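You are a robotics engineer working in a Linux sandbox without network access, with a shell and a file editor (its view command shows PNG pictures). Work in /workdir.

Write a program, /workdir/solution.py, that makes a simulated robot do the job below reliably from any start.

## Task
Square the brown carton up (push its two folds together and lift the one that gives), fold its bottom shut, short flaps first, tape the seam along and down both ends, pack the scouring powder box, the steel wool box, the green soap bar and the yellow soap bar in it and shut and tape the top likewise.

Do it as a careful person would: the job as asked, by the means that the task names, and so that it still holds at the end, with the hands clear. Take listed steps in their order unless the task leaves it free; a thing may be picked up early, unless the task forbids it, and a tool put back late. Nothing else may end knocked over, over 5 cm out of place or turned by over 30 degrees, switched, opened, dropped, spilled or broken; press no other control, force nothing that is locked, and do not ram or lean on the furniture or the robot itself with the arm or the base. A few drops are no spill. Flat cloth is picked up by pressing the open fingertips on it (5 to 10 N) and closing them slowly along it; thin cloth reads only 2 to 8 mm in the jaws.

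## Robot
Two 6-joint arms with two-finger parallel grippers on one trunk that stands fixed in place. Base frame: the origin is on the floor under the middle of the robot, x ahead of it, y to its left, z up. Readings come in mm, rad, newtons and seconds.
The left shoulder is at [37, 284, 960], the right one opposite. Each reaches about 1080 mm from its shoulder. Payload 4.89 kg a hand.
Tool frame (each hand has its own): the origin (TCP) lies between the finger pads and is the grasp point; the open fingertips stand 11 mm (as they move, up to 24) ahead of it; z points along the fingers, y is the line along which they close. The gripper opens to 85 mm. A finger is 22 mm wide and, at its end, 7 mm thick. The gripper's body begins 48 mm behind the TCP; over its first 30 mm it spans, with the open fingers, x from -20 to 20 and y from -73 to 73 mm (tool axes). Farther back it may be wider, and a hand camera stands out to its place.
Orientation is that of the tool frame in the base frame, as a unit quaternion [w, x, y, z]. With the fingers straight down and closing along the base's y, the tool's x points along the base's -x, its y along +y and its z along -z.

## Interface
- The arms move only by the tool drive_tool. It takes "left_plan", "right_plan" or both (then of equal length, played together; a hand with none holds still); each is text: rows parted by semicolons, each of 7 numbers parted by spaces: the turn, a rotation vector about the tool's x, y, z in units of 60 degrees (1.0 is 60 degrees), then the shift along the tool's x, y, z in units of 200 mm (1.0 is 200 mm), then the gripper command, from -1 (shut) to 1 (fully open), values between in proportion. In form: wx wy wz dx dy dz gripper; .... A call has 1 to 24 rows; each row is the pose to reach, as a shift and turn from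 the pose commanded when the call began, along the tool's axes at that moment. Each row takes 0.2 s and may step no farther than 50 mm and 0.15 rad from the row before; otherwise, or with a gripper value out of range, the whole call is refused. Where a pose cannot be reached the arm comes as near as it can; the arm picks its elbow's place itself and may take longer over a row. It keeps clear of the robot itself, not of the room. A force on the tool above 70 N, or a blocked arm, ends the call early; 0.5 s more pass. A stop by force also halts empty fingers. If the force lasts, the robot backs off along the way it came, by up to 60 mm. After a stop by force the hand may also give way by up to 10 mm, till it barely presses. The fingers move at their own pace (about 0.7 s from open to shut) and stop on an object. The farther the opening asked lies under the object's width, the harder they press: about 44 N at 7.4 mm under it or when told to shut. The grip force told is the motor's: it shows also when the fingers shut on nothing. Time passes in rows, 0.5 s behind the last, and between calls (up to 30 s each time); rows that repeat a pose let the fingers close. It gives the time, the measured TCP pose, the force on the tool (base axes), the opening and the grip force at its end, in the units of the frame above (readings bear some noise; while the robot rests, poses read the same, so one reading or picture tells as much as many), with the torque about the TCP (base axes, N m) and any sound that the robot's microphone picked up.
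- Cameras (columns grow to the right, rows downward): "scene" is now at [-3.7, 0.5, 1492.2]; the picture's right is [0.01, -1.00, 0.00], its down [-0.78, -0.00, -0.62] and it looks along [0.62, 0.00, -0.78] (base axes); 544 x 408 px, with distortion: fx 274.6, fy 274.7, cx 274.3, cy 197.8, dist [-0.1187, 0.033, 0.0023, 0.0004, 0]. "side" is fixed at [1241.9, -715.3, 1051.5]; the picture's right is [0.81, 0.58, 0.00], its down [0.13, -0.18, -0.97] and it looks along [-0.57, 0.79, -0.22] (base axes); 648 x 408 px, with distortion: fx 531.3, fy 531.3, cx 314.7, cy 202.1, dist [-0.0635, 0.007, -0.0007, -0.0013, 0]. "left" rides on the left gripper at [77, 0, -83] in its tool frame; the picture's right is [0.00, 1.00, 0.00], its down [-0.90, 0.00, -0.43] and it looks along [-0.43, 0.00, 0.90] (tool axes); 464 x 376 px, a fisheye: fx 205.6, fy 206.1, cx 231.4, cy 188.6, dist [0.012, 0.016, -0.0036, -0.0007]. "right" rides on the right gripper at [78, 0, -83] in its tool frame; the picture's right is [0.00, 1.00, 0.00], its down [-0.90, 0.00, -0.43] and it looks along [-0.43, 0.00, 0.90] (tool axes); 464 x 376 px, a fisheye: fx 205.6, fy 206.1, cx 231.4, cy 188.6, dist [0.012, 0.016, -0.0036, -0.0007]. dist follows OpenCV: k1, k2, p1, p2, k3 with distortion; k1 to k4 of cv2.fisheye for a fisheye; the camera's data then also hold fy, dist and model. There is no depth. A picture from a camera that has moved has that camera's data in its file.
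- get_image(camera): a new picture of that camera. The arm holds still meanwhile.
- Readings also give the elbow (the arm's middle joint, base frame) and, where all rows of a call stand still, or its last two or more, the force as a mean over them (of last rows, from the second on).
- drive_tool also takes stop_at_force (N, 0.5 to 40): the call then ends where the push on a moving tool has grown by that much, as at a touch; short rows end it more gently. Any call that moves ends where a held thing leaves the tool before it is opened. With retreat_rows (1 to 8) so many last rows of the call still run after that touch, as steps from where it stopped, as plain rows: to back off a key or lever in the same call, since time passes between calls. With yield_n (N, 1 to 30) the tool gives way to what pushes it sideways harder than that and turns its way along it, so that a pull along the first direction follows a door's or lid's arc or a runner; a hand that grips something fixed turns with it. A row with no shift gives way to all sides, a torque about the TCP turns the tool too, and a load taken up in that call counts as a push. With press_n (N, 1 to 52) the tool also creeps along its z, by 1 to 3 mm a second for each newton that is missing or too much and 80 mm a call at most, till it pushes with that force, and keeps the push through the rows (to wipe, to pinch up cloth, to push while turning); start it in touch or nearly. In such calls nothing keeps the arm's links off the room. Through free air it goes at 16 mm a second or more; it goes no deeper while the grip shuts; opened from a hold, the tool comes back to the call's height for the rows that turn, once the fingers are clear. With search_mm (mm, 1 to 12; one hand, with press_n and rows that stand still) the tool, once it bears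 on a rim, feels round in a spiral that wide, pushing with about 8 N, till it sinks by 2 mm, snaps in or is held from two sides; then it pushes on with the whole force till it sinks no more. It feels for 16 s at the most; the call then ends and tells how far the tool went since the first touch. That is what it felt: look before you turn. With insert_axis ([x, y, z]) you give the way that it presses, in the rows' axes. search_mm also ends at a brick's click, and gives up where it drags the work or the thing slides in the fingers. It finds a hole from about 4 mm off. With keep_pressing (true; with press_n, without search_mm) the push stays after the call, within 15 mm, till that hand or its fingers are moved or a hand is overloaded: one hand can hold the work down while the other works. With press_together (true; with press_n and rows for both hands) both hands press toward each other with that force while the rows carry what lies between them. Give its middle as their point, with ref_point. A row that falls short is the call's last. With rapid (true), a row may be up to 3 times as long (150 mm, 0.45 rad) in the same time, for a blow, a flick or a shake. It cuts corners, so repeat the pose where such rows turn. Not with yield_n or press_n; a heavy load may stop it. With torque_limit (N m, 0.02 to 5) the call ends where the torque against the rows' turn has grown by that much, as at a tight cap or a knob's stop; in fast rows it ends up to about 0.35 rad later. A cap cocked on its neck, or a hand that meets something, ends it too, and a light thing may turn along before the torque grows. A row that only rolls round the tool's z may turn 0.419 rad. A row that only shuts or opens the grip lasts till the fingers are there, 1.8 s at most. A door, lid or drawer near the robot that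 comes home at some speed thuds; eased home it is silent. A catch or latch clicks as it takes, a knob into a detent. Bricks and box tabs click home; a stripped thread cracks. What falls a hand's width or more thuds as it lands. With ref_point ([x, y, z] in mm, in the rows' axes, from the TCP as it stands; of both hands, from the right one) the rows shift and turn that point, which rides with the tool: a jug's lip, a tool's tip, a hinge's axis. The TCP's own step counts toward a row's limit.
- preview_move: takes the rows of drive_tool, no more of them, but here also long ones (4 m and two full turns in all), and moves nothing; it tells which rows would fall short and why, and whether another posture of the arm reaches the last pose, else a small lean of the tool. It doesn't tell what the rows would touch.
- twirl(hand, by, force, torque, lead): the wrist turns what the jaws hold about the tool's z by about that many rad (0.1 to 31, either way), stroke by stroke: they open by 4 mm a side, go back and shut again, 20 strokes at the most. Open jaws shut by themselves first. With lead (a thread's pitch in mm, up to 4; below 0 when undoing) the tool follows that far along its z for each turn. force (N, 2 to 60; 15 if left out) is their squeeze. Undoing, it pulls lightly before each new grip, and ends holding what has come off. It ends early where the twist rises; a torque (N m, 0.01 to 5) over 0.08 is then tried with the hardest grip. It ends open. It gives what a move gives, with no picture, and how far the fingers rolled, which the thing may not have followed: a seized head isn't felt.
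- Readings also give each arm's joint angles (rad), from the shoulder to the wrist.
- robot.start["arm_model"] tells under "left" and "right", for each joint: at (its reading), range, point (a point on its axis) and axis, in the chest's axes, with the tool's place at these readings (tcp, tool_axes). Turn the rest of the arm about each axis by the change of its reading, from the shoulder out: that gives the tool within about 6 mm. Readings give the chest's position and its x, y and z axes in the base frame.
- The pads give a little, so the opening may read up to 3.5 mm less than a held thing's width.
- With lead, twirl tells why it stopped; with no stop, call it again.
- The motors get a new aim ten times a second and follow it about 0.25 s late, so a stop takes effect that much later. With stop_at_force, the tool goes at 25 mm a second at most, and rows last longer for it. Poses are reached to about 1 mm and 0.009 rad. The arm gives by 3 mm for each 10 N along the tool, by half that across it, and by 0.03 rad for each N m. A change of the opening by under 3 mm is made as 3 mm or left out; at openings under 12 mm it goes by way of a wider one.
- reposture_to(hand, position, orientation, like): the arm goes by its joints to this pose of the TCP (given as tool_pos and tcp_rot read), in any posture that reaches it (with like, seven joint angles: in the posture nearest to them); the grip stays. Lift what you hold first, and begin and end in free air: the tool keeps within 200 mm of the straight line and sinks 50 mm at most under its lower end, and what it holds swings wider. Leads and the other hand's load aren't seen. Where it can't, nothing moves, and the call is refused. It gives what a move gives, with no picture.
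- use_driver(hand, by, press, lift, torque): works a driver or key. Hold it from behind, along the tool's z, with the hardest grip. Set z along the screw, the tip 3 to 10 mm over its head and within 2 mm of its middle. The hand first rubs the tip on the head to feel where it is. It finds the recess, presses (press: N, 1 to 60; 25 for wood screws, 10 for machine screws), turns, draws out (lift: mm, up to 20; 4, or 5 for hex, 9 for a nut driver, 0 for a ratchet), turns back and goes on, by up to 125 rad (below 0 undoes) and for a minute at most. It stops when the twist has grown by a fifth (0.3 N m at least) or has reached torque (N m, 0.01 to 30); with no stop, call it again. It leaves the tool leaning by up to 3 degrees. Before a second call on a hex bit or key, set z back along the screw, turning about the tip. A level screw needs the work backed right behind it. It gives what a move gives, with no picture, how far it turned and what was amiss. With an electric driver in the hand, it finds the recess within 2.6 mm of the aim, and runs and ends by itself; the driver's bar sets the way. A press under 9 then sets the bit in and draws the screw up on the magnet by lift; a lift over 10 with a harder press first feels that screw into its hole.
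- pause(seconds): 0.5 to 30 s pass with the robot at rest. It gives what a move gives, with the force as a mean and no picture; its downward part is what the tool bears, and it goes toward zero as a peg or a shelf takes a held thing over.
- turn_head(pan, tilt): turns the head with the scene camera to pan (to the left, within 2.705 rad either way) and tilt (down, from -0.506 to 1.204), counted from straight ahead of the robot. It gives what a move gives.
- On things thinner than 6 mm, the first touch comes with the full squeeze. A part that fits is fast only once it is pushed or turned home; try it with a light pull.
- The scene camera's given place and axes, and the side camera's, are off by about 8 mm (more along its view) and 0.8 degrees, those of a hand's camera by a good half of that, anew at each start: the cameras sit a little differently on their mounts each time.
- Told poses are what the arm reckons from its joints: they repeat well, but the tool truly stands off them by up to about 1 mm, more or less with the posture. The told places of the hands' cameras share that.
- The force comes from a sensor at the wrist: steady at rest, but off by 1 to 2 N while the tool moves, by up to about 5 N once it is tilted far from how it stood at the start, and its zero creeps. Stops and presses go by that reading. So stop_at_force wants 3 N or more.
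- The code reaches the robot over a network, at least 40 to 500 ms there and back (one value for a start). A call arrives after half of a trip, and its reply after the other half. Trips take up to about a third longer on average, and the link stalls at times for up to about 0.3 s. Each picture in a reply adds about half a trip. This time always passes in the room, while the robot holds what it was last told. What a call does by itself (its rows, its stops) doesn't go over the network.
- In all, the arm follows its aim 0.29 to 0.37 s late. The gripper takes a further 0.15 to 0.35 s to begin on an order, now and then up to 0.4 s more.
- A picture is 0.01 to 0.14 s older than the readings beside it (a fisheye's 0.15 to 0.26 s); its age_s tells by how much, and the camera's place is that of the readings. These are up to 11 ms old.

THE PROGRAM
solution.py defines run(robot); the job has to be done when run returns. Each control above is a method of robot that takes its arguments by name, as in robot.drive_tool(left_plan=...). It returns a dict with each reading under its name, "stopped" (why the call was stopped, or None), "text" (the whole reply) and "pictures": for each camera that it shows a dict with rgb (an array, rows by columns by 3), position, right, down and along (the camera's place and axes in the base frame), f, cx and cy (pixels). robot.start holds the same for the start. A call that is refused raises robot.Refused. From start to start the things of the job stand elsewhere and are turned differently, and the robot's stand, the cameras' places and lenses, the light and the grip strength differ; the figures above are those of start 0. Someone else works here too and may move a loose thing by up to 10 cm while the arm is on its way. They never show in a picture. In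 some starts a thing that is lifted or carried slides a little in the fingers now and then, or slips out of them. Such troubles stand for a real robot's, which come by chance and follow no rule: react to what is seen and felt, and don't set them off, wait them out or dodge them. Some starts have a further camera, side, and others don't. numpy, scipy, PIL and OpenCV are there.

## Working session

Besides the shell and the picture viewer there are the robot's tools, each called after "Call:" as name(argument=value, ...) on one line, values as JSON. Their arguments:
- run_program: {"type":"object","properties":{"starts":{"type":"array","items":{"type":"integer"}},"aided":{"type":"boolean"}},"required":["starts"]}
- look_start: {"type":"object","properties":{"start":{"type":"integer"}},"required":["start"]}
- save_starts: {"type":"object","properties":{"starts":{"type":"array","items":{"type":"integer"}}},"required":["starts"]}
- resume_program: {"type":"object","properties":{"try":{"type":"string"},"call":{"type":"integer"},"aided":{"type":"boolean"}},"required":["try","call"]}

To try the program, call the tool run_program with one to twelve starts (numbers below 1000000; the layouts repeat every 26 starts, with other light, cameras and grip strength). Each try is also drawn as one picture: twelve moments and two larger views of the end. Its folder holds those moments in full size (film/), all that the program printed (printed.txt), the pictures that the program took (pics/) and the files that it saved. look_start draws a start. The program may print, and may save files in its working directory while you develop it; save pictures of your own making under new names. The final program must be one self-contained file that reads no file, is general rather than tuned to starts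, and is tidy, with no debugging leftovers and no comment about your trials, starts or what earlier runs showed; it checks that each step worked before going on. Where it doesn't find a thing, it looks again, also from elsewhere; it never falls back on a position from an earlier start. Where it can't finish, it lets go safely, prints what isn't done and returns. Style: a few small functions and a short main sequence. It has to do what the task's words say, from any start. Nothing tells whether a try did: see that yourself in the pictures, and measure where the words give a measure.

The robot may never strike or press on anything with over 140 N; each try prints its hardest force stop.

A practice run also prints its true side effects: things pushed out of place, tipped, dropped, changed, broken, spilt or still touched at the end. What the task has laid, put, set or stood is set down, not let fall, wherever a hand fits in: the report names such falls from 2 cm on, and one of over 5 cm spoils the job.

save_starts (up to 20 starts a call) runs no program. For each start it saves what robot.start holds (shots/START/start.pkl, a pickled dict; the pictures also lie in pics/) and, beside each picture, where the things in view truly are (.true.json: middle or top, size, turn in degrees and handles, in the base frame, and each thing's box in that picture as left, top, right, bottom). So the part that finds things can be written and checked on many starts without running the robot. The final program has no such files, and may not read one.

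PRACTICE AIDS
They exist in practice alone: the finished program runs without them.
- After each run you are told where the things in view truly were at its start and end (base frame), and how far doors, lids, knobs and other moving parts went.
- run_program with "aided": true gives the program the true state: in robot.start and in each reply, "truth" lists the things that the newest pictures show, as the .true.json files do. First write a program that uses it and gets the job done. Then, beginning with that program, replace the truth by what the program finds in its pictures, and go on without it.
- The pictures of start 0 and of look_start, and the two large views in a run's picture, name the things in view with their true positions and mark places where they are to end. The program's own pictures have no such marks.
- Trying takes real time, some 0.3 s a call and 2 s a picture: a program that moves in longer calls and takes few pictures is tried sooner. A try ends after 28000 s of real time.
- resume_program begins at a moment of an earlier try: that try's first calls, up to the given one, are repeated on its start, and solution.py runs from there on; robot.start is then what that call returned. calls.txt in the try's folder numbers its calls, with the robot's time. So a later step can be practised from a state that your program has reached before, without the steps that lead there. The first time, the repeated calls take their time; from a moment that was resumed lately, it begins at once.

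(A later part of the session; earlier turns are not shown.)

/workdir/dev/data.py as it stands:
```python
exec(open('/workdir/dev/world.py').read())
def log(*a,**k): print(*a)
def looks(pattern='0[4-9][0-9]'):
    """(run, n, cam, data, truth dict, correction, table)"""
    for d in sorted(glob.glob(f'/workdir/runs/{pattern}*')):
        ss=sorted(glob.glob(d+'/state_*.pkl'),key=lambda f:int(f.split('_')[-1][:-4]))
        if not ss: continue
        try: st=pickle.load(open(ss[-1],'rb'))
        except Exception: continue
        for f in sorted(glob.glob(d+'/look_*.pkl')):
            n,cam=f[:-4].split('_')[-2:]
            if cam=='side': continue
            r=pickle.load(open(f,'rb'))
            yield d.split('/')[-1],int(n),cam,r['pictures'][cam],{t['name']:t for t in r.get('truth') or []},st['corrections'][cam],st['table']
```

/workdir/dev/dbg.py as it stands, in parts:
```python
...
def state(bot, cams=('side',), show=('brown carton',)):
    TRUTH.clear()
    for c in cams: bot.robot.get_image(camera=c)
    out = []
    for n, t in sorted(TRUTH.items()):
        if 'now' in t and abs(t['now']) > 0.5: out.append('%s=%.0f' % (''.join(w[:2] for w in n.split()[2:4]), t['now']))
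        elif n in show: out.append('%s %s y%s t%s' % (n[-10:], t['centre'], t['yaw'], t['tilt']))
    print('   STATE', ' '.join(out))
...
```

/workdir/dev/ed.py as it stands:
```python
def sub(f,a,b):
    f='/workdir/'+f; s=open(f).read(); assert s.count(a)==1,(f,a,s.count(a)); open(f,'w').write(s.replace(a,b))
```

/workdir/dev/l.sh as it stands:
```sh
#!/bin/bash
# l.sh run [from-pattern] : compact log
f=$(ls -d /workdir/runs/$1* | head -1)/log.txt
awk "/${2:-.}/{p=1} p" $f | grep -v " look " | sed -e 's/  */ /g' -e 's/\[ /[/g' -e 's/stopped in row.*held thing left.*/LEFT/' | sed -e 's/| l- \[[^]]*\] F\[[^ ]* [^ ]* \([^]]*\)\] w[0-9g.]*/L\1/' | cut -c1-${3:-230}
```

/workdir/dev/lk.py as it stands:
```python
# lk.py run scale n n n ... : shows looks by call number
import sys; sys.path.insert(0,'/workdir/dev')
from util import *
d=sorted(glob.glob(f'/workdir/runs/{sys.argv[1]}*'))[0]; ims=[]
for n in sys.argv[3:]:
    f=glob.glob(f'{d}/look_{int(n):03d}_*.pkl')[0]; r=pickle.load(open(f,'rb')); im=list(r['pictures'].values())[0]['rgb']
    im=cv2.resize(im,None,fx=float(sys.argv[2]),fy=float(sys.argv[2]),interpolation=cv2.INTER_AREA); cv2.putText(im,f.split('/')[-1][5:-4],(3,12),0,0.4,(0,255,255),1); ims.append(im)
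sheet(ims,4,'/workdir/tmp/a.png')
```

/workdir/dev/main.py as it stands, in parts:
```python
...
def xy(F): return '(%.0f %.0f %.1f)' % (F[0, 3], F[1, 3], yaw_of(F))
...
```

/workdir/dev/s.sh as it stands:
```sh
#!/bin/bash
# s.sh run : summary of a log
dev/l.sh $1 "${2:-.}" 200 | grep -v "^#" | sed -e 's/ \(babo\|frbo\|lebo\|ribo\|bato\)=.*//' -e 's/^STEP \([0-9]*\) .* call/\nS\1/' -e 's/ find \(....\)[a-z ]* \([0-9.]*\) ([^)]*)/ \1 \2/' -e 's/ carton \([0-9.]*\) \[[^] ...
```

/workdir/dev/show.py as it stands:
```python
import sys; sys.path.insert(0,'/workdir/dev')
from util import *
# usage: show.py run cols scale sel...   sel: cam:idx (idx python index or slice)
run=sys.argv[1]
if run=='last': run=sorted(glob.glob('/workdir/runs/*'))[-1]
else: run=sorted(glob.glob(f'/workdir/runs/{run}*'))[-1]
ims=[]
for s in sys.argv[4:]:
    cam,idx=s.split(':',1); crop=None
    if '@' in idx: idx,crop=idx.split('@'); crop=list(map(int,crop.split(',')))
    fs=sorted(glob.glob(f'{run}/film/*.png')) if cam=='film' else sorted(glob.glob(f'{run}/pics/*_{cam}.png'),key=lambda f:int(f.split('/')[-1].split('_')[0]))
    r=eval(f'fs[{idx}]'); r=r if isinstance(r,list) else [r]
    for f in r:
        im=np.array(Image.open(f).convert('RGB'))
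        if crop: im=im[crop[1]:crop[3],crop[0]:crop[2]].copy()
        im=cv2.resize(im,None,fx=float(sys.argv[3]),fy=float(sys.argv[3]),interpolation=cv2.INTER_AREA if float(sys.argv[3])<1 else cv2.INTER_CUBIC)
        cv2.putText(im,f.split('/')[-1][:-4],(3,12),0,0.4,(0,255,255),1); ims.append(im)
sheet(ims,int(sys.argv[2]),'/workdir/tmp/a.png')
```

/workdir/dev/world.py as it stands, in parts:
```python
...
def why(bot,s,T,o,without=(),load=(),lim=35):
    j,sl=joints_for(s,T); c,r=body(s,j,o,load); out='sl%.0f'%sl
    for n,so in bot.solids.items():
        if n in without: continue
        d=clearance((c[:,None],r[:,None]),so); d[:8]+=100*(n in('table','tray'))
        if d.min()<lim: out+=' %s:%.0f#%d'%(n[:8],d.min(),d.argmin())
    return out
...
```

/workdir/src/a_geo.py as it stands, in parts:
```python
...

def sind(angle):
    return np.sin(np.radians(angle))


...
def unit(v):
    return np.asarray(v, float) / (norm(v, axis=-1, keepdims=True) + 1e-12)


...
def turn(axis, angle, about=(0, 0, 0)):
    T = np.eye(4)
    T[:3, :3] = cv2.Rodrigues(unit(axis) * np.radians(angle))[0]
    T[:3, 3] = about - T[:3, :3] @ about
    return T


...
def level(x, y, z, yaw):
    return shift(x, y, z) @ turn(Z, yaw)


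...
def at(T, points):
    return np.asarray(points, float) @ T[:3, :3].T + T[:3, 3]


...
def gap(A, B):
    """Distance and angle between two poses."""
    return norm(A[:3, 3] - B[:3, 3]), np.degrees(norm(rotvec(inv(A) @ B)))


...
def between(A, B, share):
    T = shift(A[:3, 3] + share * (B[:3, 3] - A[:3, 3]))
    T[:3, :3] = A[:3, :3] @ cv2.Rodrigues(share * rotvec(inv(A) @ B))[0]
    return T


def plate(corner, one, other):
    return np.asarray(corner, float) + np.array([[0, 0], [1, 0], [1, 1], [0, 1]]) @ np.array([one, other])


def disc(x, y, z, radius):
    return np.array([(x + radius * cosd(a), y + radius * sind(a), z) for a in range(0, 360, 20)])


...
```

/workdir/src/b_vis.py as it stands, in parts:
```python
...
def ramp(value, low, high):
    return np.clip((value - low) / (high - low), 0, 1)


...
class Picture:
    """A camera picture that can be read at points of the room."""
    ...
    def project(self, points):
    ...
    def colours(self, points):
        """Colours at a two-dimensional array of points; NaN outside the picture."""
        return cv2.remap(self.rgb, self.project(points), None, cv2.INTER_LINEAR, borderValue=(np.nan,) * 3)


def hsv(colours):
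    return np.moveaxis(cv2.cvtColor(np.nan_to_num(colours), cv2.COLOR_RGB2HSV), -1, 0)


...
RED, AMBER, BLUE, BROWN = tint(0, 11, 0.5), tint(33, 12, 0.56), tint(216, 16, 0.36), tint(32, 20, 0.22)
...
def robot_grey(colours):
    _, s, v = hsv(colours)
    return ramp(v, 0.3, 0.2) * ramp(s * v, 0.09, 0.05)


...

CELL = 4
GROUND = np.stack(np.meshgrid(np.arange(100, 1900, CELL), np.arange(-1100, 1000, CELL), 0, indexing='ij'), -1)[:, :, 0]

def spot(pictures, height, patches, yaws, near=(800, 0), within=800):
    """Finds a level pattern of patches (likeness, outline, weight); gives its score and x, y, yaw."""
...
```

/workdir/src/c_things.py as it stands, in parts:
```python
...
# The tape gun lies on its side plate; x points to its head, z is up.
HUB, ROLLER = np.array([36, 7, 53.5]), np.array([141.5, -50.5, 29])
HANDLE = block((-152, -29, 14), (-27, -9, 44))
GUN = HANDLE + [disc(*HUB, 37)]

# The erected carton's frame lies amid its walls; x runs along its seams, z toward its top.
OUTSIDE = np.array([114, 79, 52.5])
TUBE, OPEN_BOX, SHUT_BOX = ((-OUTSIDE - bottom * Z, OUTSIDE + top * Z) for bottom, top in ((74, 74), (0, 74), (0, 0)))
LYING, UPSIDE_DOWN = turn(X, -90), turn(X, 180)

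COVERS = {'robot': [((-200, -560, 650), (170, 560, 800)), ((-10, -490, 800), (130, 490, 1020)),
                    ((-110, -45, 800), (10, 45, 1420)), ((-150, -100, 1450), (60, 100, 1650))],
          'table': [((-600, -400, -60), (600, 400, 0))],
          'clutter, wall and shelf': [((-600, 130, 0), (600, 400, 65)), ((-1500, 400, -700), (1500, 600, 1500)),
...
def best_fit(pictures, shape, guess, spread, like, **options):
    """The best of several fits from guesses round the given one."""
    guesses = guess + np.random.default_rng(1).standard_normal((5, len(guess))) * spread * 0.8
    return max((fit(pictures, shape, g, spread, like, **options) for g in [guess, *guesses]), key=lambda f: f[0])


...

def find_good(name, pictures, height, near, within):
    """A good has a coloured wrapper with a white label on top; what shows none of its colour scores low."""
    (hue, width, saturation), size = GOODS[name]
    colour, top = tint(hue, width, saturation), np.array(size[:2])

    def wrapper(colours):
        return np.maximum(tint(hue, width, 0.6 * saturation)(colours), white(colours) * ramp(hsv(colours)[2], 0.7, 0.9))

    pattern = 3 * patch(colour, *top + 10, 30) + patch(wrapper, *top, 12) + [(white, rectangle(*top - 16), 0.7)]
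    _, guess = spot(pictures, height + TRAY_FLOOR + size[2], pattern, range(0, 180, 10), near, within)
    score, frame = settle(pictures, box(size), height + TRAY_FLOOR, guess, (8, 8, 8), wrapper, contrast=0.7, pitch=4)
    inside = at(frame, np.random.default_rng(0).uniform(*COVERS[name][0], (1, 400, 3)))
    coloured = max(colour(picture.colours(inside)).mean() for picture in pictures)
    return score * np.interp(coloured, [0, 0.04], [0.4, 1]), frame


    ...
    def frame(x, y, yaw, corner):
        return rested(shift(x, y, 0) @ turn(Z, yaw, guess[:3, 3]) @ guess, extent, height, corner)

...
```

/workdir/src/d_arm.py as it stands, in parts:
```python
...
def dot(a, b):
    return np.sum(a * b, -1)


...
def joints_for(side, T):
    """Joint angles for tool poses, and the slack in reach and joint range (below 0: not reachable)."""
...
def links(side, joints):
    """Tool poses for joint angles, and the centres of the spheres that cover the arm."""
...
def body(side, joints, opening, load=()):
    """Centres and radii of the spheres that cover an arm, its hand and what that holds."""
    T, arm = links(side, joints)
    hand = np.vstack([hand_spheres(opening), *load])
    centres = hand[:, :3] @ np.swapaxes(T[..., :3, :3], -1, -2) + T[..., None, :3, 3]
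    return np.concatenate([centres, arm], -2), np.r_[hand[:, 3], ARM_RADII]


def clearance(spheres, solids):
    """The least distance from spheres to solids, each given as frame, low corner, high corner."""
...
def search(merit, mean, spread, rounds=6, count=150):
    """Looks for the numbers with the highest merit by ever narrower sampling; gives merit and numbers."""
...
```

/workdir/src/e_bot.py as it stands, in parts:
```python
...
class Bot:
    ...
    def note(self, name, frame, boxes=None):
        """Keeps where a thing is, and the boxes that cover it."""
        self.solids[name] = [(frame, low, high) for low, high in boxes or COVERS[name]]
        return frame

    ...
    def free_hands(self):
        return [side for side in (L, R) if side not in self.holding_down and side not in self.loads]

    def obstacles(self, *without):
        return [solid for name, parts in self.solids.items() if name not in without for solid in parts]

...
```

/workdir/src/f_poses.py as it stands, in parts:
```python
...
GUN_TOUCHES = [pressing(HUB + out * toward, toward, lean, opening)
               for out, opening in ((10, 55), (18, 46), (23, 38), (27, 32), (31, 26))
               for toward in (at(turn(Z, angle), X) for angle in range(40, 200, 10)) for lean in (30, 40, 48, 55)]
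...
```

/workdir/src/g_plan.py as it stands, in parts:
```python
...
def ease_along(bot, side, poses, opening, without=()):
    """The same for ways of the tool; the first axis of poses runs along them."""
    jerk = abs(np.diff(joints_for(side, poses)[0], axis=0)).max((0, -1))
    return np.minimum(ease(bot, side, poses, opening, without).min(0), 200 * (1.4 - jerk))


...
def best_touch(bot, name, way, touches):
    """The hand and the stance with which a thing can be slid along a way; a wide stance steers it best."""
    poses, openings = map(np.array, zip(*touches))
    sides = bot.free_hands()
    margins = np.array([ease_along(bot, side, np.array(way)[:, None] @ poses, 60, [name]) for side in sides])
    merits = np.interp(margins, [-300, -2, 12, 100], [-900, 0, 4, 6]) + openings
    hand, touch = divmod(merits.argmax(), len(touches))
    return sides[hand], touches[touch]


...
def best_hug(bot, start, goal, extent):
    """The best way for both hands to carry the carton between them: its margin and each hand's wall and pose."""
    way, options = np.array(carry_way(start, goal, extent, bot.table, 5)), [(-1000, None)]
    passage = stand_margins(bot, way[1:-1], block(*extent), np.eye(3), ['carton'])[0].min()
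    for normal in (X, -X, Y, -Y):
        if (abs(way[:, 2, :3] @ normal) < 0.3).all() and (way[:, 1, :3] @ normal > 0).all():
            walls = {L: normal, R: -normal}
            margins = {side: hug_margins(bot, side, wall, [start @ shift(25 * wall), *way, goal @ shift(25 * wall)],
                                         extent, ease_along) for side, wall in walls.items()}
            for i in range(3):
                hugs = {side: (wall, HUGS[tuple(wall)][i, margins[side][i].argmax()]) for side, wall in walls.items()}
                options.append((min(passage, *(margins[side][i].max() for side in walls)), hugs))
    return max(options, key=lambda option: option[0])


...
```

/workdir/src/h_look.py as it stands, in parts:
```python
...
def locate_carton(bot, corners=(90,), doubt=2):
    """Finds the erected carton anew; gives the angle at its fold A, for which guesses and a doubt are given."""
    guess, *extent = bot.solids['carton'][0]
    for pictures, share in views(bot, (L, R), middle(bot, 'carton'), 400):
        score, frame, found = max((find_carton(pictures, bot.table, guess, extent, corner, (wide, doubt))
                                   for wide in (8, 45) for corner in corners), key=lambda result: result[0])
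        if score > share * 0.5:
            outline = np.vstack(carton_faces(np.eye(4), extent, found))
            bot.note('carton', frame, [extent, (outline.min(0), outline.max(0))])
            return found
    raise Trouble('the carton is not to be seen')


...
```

```bash
cd /workdir && python3 dev/lk.py 064_start71 1 151 153 155 157 && cp tmp/a.png tmp/b.png && python3 dev/lk.py 064_start68 1 366 368 370 372 && python3 -c "
import cv2,numpy as np
cv2.imwrite('tmp/b.png',np.vstack([cv2.imread('tmp/b.png'),cv2.imread('tmp/a.png')]))"; python3 dev/show.py 064_start58 1 1 film:-1
```

```text
(no output)
```

View /workdir/tmp/b.png

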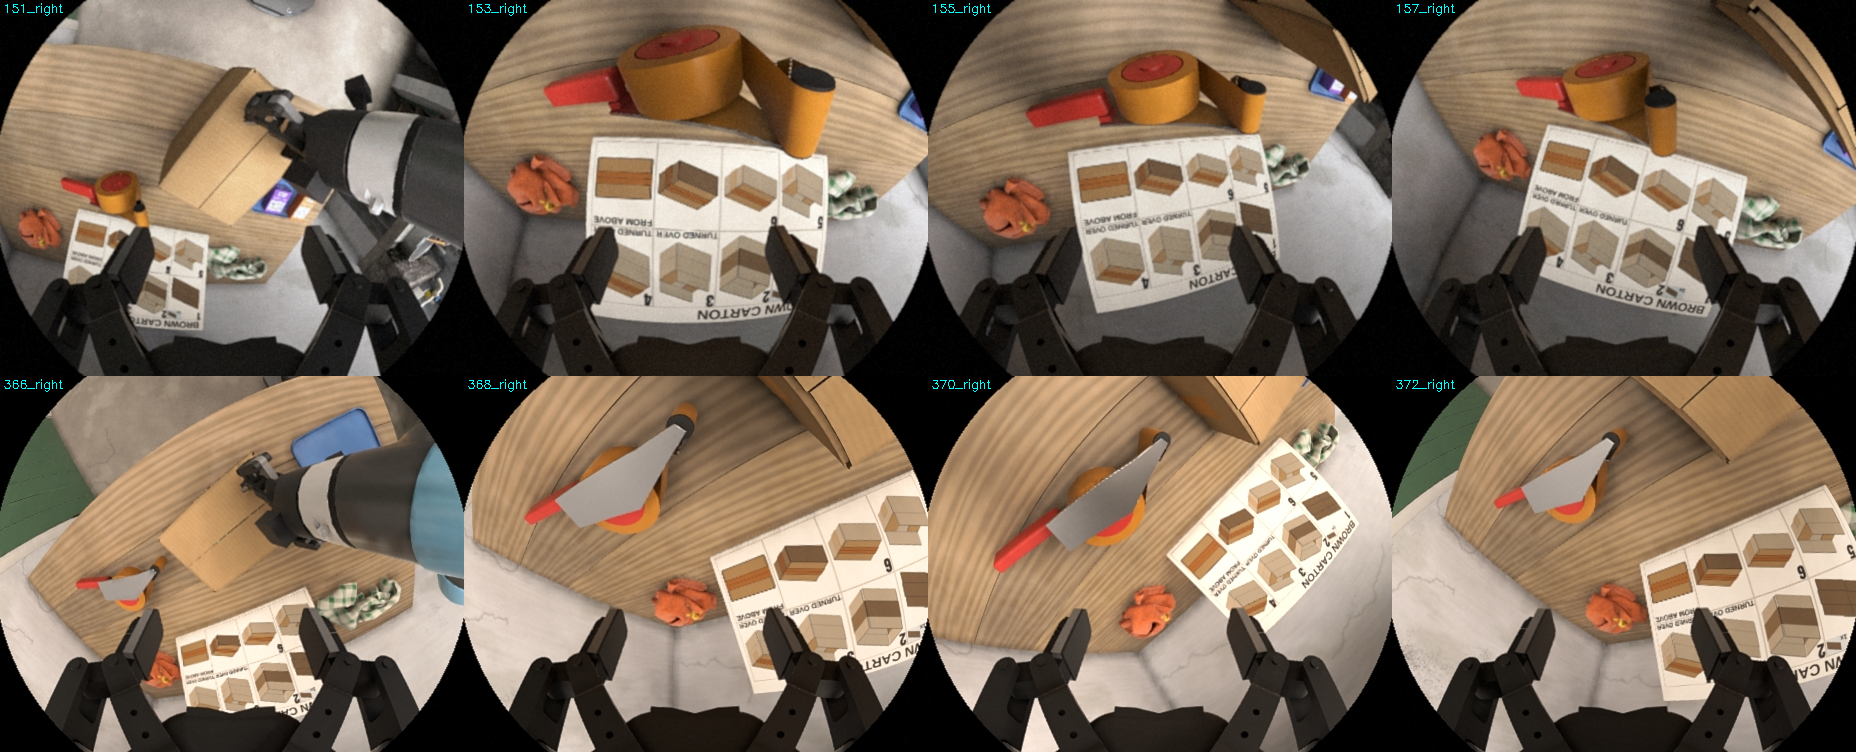

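View /workdir/tmp/a.png

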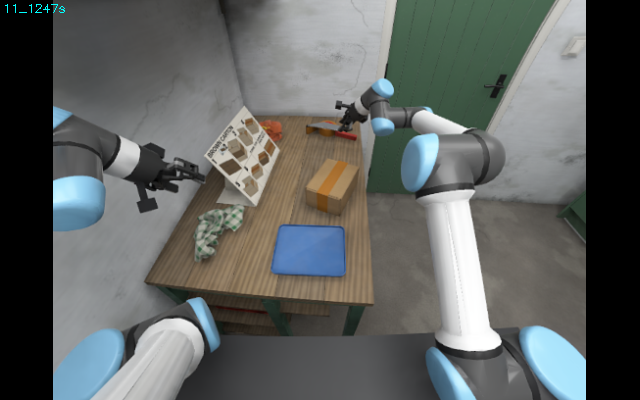

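```bash
cd /workdir; dev/l.sh 064_start73 "STEP 20" 150 | head -24; dev/s.sh 064_start73 "STEP 2 " | head -2 | cut -c1-300; python3 dev/show.py 064_start73 2 1 film:-2:
```

```text
STEP 20 slide the tape gun back call 436 t=1134
#437 t=1139 | r21 [964 -128 948] F[-0.1 -0.8 0.5] w84.7 
 find gun 0.73 (1016 -145 45.7) e(0 3 -0.3)
#439 t=1141 | r3 [1004 -117 825] F[-0.2 -1.6 0.9] w45.9 
#440 t=1143 | r1 [1004 -117 812] F[-1.7 -0.9 2.7] w45.9 touch 
#441 t=1144 | r1 [1004 -117 813] F[0.1 -0.7 1. ] w45.9 
#442 t=1146 | r9 [1062 -57 815] F[-3.5 -3.9 11.7] w46.6 
#443 t=1147 | r1 [1061 -56 827] F[0.1 -1. 0.9] w45.9 
#444 t=1149 | r4 [965 -130 948] F[0.2 -0.5 0.5] w84.7 
 find gun 0.69 (1066 -109 56.3) e(-0 3 -0.7)
#446 t=1151 | r4 [1049 -84 827] F[0.2 -0.9 1.5] w45.9 
#447 t=1153 | r1 [1053 -84 819] F[0.1 -0.6 1.4] w45.9 stopped in row 1 (right hand): the arm was blocked (forearm on something outside); the com 
 RETRY 447 stopped in row 1 (right hand): the arm was blocked (forearm on something outside); the commanded pose is now the measured one
#448 t=1155 | r3 [1052 -84 820] F[-0.5 -0.5 1.2] w54.0 
#449 t=1156 | r1 [1033 -90 833] F[-0.4 -0.7 1.3] w54.0 
#450 t=1158 | r3 [1034 -90 964] F[-0.4 -0.6 1.3] w54.0 
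#451 t=1159 | l3 [440 330 1091] F[1.1 0.7 1.6] w84.7 
#452 t=1160 | l1 [429 338 1112] F[1.3 -0.1 0.7] w84.7 
#453 t=1161 | l1 [429 338 1112] F[1.4 0. 0.7] w84.7 
#454 t=1163 | r2 [978 -98 926] F[0.1 -0.9 0.6] w84.7 
 find gun 0.74 (1068 -107 56.3) e(1 3 -0.7)
#456 t=1165 | r3 [1049 -83 825] F[-0.2 -0.5 1.4] w45.9 
#457 t=1168 | r1 [1052 -82 828] F[0.2 -1.1 1.3] w45.9 stopped in row 1 (right hand): the arm was blocked (forearm on something outside); the com 
 RETRY 457 stopped in row 1 (right hand): the arm was blocked (forearm on something outside); the commanded pose is now the measured one
;S2 38 t=87; find gun 0.81 (1099 -61 77.6) e(3 3 -0.4); find gun 0.86 (1013 -150 45.6) e(1 4 -0.4)
S3 47 t=102; flat 0.71; C0.71 28.6 30.6 e [2 -0 -1]; C0.28 31.7 90.5 e [-3 13 -35]; C0.73 89.7 90.5 e [-1 2 1] 
```

View /workdir/tmp/a.png

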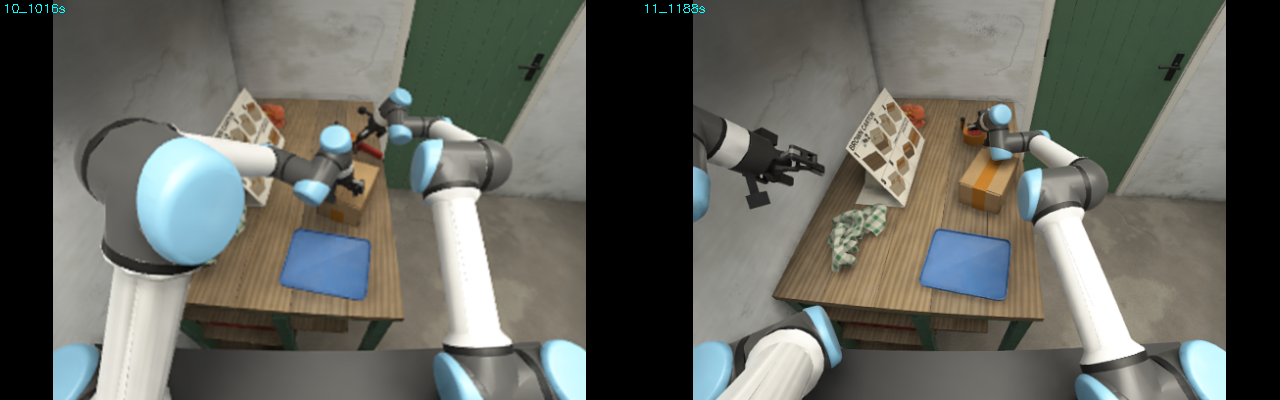

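```bash
cd /workdir && cat > tmp/t3.py <<'E'
exec(open('/workdir/dev/data.py').read())
bot=state('064_start73',20)
for p in ((1016,-145,45.7),(1066,-109,56.3)):
    bot.note('gun',level(p[0],p[1],bot.table,p[2]))
    distance, angle = gap(bot.frame('gun'), bot.gun_home)
    goal = between(bot.gun_home, bot.frame('gun'), min(20 / distance, 10 / (angle + 1)))
    way = [between(bot.frame('gun'), goal, share) for share in np.linspace(0, 1, 5)]
    side,(touch,op)=best_touch(bot,'gun',way,GUN_TOUCHES)
    print(distance,angle,xy(goal),side,op,'lean %.0f'%np.degrees(np.arccos(-touch[2,2])))
    for w in way[::2]:
        j=joints_for(side,w@touch)[0]
        print('   ',why(bot,side,w@touch,op,['gun']),j.round(2),links(side,j)[1][[3,9,10]].round())
    break
bot.note('gun',level(1066,-109,bot.table,56.3))
distance, angle = gap(bot.frame('gun'), bot.gun_home)
goal = between(bot.gun_home, bot.frame('gun'), min(20 / distance, 10 / (angle + 1)))
way = [between(bot.frame('gun'), goal, share) for share in np.linspace(0, 1, 5)]
side,(touch,op)=best_touch(bot,'gun',way,GUN_TOUCHES)
for w in way[::4]:
    j=joints_for(side,w@touch)[0]; print(op,'   ',why(bot,side,w@touch,op,['gun']),j.round(2),links(side,j)[1][[3,9,10]].round().tolist(), at(inv(bot.frame('table')),links(side,j)[1][9]))
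E
python3 tmp/t3.py; grep -l "was blocked" runs/0[56]*/log.txt
```

```text
118.56293859190234 31.882769864892392 (1085  -75   72) right 46 lean 48
    sl76 carton:-3#30 green so:26#30 [0.19 1.23 0.88 2.95 1.64 0.06] [[ 729. -290.  933.]
 [ 786. -290.  900.]
 [ 773. -226.  900.]]
    sl44 carton:-3#30 green so:26#30 [ 0.17  1.33  0.67  2.83  1.45 -0.11] [[ 760. -298.  927.]
 [ 820. -298.  900.]
 [ 809. -234.  900.]]
    sl3 carton:7#30 [ 0.15  1.54  0.21  2.55  1.27 -0.28] [[ 798. -305.  914.]
 [ 862. -305.  903.]
 [ 852. -241.  903.]]
46     sl27 carton:-3#30 green so:27#30 [ 0.18  1.39  0.53  2.76  1.49 -0.07] [[774.0, -290.0, 922.0], [836.0, -289.0, 900.0], [824.0, -225.0, 900.0]] [ -13.56 -397.73  163.06]
46     sl2 carton:6#30 [ 0.16  1.57  0.16  2.53  1.3  -0.25] [[799.0, -302.0, 912.0], [864.0, -302.0, 902.0], [854.0, -237.0, 902.0]] [  15.52 -408.48  165.27]
runs/064_start73/log.txt
```

```bash
cd /workdir && python3 - <<'E'
exec(open('dev/ed.py').read())
sub('src/g_plan.py','''    poses, openings = map(np.array, zip(*touches))
    sides = bot.free_hands()
    margins = np.array([ease_along(bot, side, np.array(way)[:, None] @ poses, 60, [name]) for side in sides])
    merits = np.interp(margins, [-300, -2, 12, 100], [-900, 0, 4, 6]) + openings
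''','''    def margins(side):
        room = clearance(body(side, joints_for(side, poses)[0], 60), bot.obstacles(name, 'table', 'tray')).min(0)
        return np.minimum(ease_along(bot, side, poses, 60, [name]), room - 16)

    poses, sides = np.array(way)[:, None] @ [T for T, _ in touches], bot.free_hands()
    merits = np.interp([margins(side) for side in sides], [-300, -2, 12, 100], [-900, 0, 4, 6])
    merits += [opening for _, opening in touches]
''')
E
cat > tmp/t3.py <<'E'
exec(open('/workdir/dev/data.py').read())
for f in sorted(glob.glob('runs/0[56]*/state_20.pkl')):
    run=f.split('/')[1]
    if run<'056': continue
    bot=state(run,20)
    distance, angle = gap(bot.frame('gun'), bot.gun_home)
    if distance<38 and angle<25: continue
    goal = between(bot.gun_home, bot.frame('gun'), min(20 / distance, 10 / (angle + 1)))
    way = [between(bot.frame('gun'), goal, share) for share in np.linspace(0, 1, 5)]
    side,(touch,op)=best_touch(bot,'gun',way,GUN_TOUCHES)
    print(run,'%.0f %.0f'%(distance,angle),side,op,'lean %.0f'%np.degrees(np.arccos(-touch[2,2])),[why(bot,side,w@touch,op,['gun'],lim=20) for w in way[::4]])
E
python3 tmp/t3.py
```

```text
058_start2 154 20 left 55 lean 40 ['sl53', 'sl21 leaflet:11#24']
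058_start4 93 31 right 55 lean 40 ['sl25', 'sl8']
058_start5 80 20 left 55 lean 30 ['sl28', 'sl15']
058_start7 100 22 left 55 lean 40 ['sl49', 'sl7']
058_start8 190 31 left 55 lean 30 ['sl104', 'sl42']
059_start12 160 49 left 55 lean 30 ['sl58', 'sl51']
059_start13 128 35 left 55 lean 30 ['sl36', 'sl37']
059_start14 90 23 right 55 lean 40 ['sl56', 'sl19']
059_start15 199 50 left 55 lean 30 ['sl67', 'sl30']
059_start17 157 31 left 55 lean 30 ['sl46', 'sl44']
062_start21 166 17 right 46 lean 48 ['sl127 carton:19#30', 'sl-9 carton:14#30']
063_start23 146 40 left 55 lean 40 ['sl41', 'sl81']
064_start53 94 13 right 46 lean 55 ['sl73', 'sl2']
064_start62 48 98 right 55 lean 30 ['sl140', 'sl164']
064_start63 185 35 left 55 lean 40 ['sl64', 'sl17']
064_start73 121 31 right 38 lean 40 ['sl60 carton:16#16', 'sl-3']
064_start75 143 58 left 55 lean 40 ['sl47', 'sl79']
```

```bash
cd /workdir && python3 - <<'E'
exec(open('dev/ed.py').read())
sub('src/k_pack.py',"min(20 / distance, 10 / (angle + 1))","min(24 / distance, 14 / (angle + 1))")
sub('src/b_vis.py','''CELL = 4
''','''def steel(colours):
    return ramp(hsv(colours)[1], 0.25, 0.12) * (1 - robot_grey(colours))


CELL = 4
''')
sub('src/c_things.py','''GUN = HANDLE + [disc(*HUB, 37)]
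''','''GUN = HANDLE + [disc(*HUB, 37)]

# Its skin, as rings of points that stand for like areas: colour, points, outward normals.
RING = disc(0, 0, 0, 1)
GUN_SKIN = ([(RED, (x, -19, 29) + RING[:, ::-1] * (0, 11, 16), RING[:, ::-1]) for x in range(-148, -30, 16)]
            + [(like, HUB + radius * RING, Z) for like, radius in ((RED, 15), (RED, 30), (AMBER, 42), (AMBER, 50))]
            + [(AMBER, HUB - down * Z + 54 * RING, RING) for down in range(3, 48, 7)]
            + [(AMBER, ROLLER + up * Z + 12 * RING, RING) for up in (-14, 14)]
            + [(steel, disc(x, -8 - x / 5, 0, 30 - x / 6), -Z) for x in (-20, 15, 50, 85)])
''')
sub('src/c_things.py','''def find_good(''','''def find_fallen_gun(pictures, height, near):
    """Finds the gun however it has come to rest, by where the colours of its skin show."""
    def frames(rows):
        T = np.zeros((len(rows), 4, 4)) + np.eye(4)
        T[:, :3, :3] = Rotation.from_euler('ZYX', rows[:, 2:], degrees=True).as_matrix()
        lowest = np.min([T[:, 2, :3] @ points.T for _, points, _ in GUN_SKIN], (0, 2))
        T[:, :3, 3] = np.c_[rows[:, :2], height - lowest]
        return T

    def merit(rows):
        T, total = np.swapaxes(frames(rows)[:, :3], 1, 2), 0
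        for picture, (like, points, normals) in itertools.product(pictures, GUN_SKIN):
            points, normals = points @ T[:, :3] + T[:, 3:], np.atleast_2d(normals) @ T[:, :3]
            facing = np.maximum(dot(normals, unit(picture.eye - points)), 0)
            total += np.mean(facing * (like(picture.colours(points)) - 0.4), 1) / len(pictures)
        return total

    guesses = [search(merit, (*near[:2], yaw, 0, roll), (70, 70, 25, 6, 20), 6)
               for yaw in range(0, 360, 60) for roll in range(0, 360, 90)]
    score, row = max((search(merit, row, (10, 10, 6, 6, 12), 12) for _, row in sorted(guesses, key=first)[-6:]), key=first)
    return score, frames(row[None])[0]


def find_good(''')
sub('src/a_geo.py','''def sind(''','''def first(pair):
    return pair[0]


def sind(''')
E
cat > dev/vf.py <<'E'
exec(open('/workdir/dev/data.py').read())
import sys,time
np.set_printoptions(precision=1,suppress=True)
rows=[]
for a in sys.argv[1:]:
    r,ks=a.split(':'); ks=list(map(int,ks.split(','))); ps=[]; t=None
    for run,n,cam,data,T,cor,tb in looks(r):
        if n in ks: ps.append(Picture(data,cor)); t=T.get('red tape gun') or t
    p=ps[0]; s=at(turn(p.axes[0],13),p.axes[2]); near=p.eye+s*(tb+30-p.eye[2])/s[2]
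    t0=time.time(); sc,G=find_fallen_gun(ps,tb,near)
    print(a,'%.2f %.0fs'%(sc,time.time()-t0),near,at(G,(0,0,29)),Rotation.from_matrix(G[:3,:3]).as_euler('ZYX',degrees=True),at(G,(-90,-19,29)),t and (t['centre'],t['handles']))
    ims=[]
    for p in ps:
        im=(p.rgb*255).astype(np.uint8).copy()
        for l,f,_ in GUN_SKIN: cv2.polylines(im,[np.int32(p.project(at(G,f)))],True,(0,255,0) if l is steel else (0,0,255),1)
        ims.append(im[:260])
    rows.append(np.hstack(ims))
cv2.imwrite('/workdir/tmp/a.png',np.vstack(rows)[...,::-1])
E
python3 dev/vf.py 064_start71:153,155,157 064_start68:368,370,372 055_start47:164,166,168
```

```text
064_start71:153,155,157 2.51 7s [1087.6 -298.8  763.1] [1041.7 -343.   775.9] [  84.7  -12.5 -166.3] [1015.1 -429.7  760.8] ([977.0, -358.0, 782.0], [[1004.0, -447.0, 764.0]])
064_start68:368,370,372 1.68 7s [1046.5 -206.4  772.9] [1029.  -342.7  769.8] [120.4  -3.2 175. ] [1058.1 -429.7  763.1] None
055_start47:164,166,168 1.49 7s [896.8 -47.9 776.9] [1089.6 -210.4  793.7] [154.7 -21.6 -90.5] [1171.5 -249.4  778.3] None
```

View /workdir/tmp/a.png

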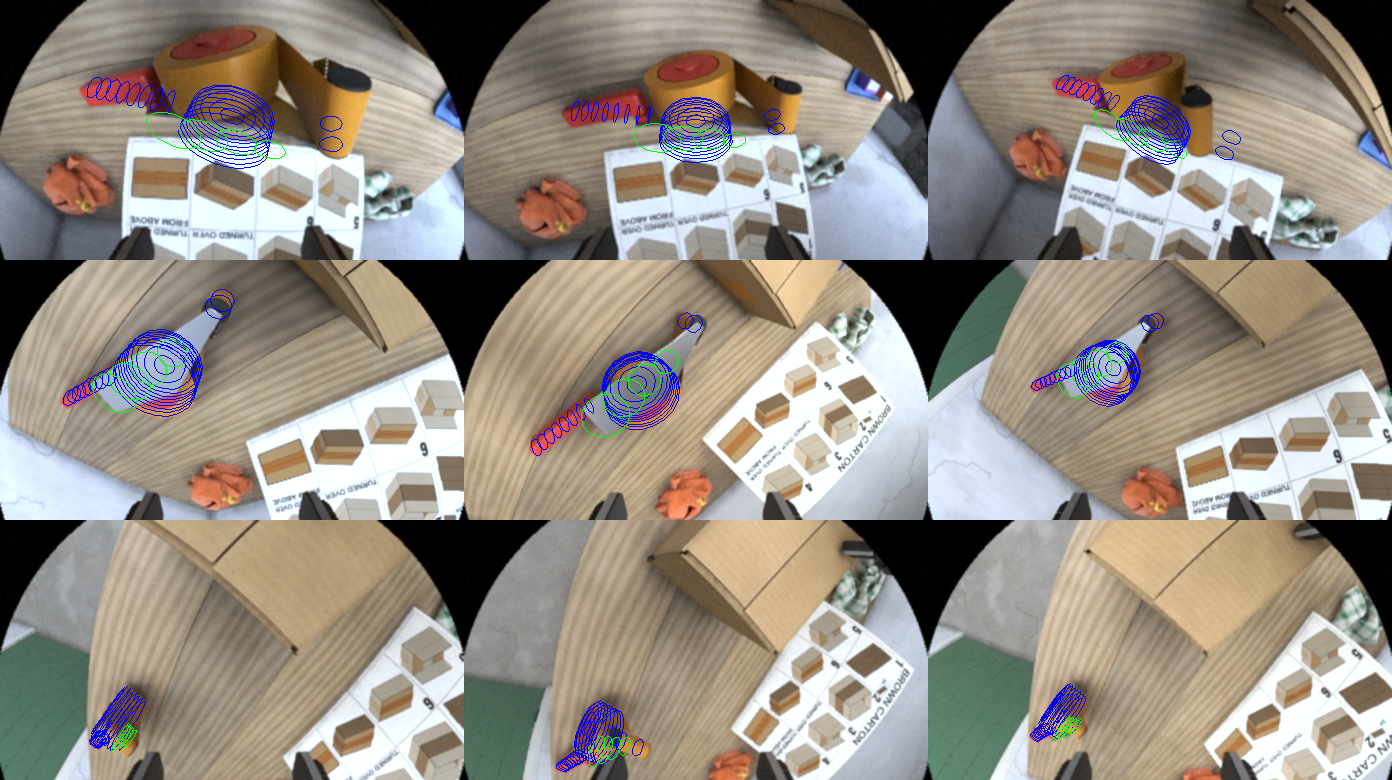

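```bash
cd /workdir && python3 - <<'E'
exec(open('dev/ed.py').read())
s=open('src/c_things.py').read()
a=s.index('def find_fallen_gun'); b=s.index('def find_good(')
s=s[:a]+'''def resting_guns(rows, height):
    """Frames of the gun that touch a height, for rows of its neck's x and y, and its yaw, pitch and roll."""
    T = np.zeros((len(rows), 4, 4)) + np.eye(4)
    T[:, :3, :3] = Rotation.from_euler('ZYX', rows[:, 2:], degrees=True).as_matrix()
    T[:, :2, 3] = rows[:, :2] - T[:, :2, :3] @ NECK
    T[:, 2, 3] = height - np.min([T[:, 2, :3] @ points.T for _, points, _ in GUN_SKIN], (0, 2))
    return T


def find_fallen_gun(pictures, height, near, within):
    """Finds the gun however it has come to rest, by where the colours of its skin show."""
    def merit(rows):
        T, total = np.swapaxes(resting_guns(rows, height)[:, :3], 1, 2), 0
        for picture, (like, points, normals) in itertools.product(pictures, GUN_SKIN):
            points, normals = points @ T[:, :3] + T[:, 3:], np.atleast_2d(normals) @ T[:, :3]
            facing = np.maximum(dot(normals, unit(picture.eye - points)), 0)
            total += np.mean(facing * (like(picture.colours(points)) - 0.4), 1) / len(pictures)
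        return total

    pattern = [(RED, plate((-130, -17, 0), 120 * X, 34 * Y), 1), (AMBER, disc(60, 0, 0, 60), 1)]
    _, (x, y, yaw) = spot(pictures, height + 40, pattern, range(0, 360, 15), near, within)
    _, row = max((search(merit, (x, y, yaw + turned, 0, roll), (35, 35, 25, 6, 20))
                  for turned, roll in itertools.product(range(0, 360, 90), repeat=2)), key=first)
    score, row = max((search(merit, (*row[:4], roll), (10, 10, 6, 6, 15), 12) for roll in range(0, 360, 45)), key=first)
    return score, resting_guns(row[None], height)[0]


'''+s[b:]
s=s.replace("HUB, ROLLER = np.array([36, 7, 53.5]), np.array([141.5, -50.5, 29])","HUB, ROLLER, NECK, TAIL = np.array([(36, 7, 53.5), (141.5, -50.5, 29), (-20, -19, 29), (-122, -19, 29)])")
s=s.replace("key=lambda f: f[0]","key=first")
open('src/c_things.py','w').write(s)
for f in ('src/g_plan.py','src/h_look.py'):
    s=open(f).read(); open(f,'w').write(s.replace("key=lambda option: option[0]","key=first").replace("key=lambda result: result[0]","key=first"))
sub('dev/vf.py','ps,tb,near)','ps,tb,near,500)')
sub('src/b_vis.py',"return ramp(hsv(colours)[1], 0.25, 0.12) * (1 - robot_grey(colours))","return 0.7 * ramp(hsv(colours)[1], 0.25, 0.12) * (1 - robot_grey(colours))")
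E
python3 dev/vf.py 064_start71:153,155,157 064_start68:368,370,372 055_start47:164,166,168
```

```text
064_start71:153,155,157 2.38 6s [1087.6 -298.8  763.1] [ 978.  -361.   779.8] [107.3 -21.5 -90. ] [1004.9 -447.6  764.4] ([977.0, -358.0, 782.0], [[1004.0, -447.0, 764.0]])
064_start68:368,370,372 1.00 7s [1046.5 -206.4  772.9] [1029.  -342.7  769.7] [120.4  -3.3 175.1] [1058.2 -429.7  762.8] None
055_start47:164,166,168 1.49 6s [896.8 -47.9 776.9] [1089.6 -210.5  793.7] [154.6 -21.6 -90.5] [1171.5 -249.5  778.3] None
```

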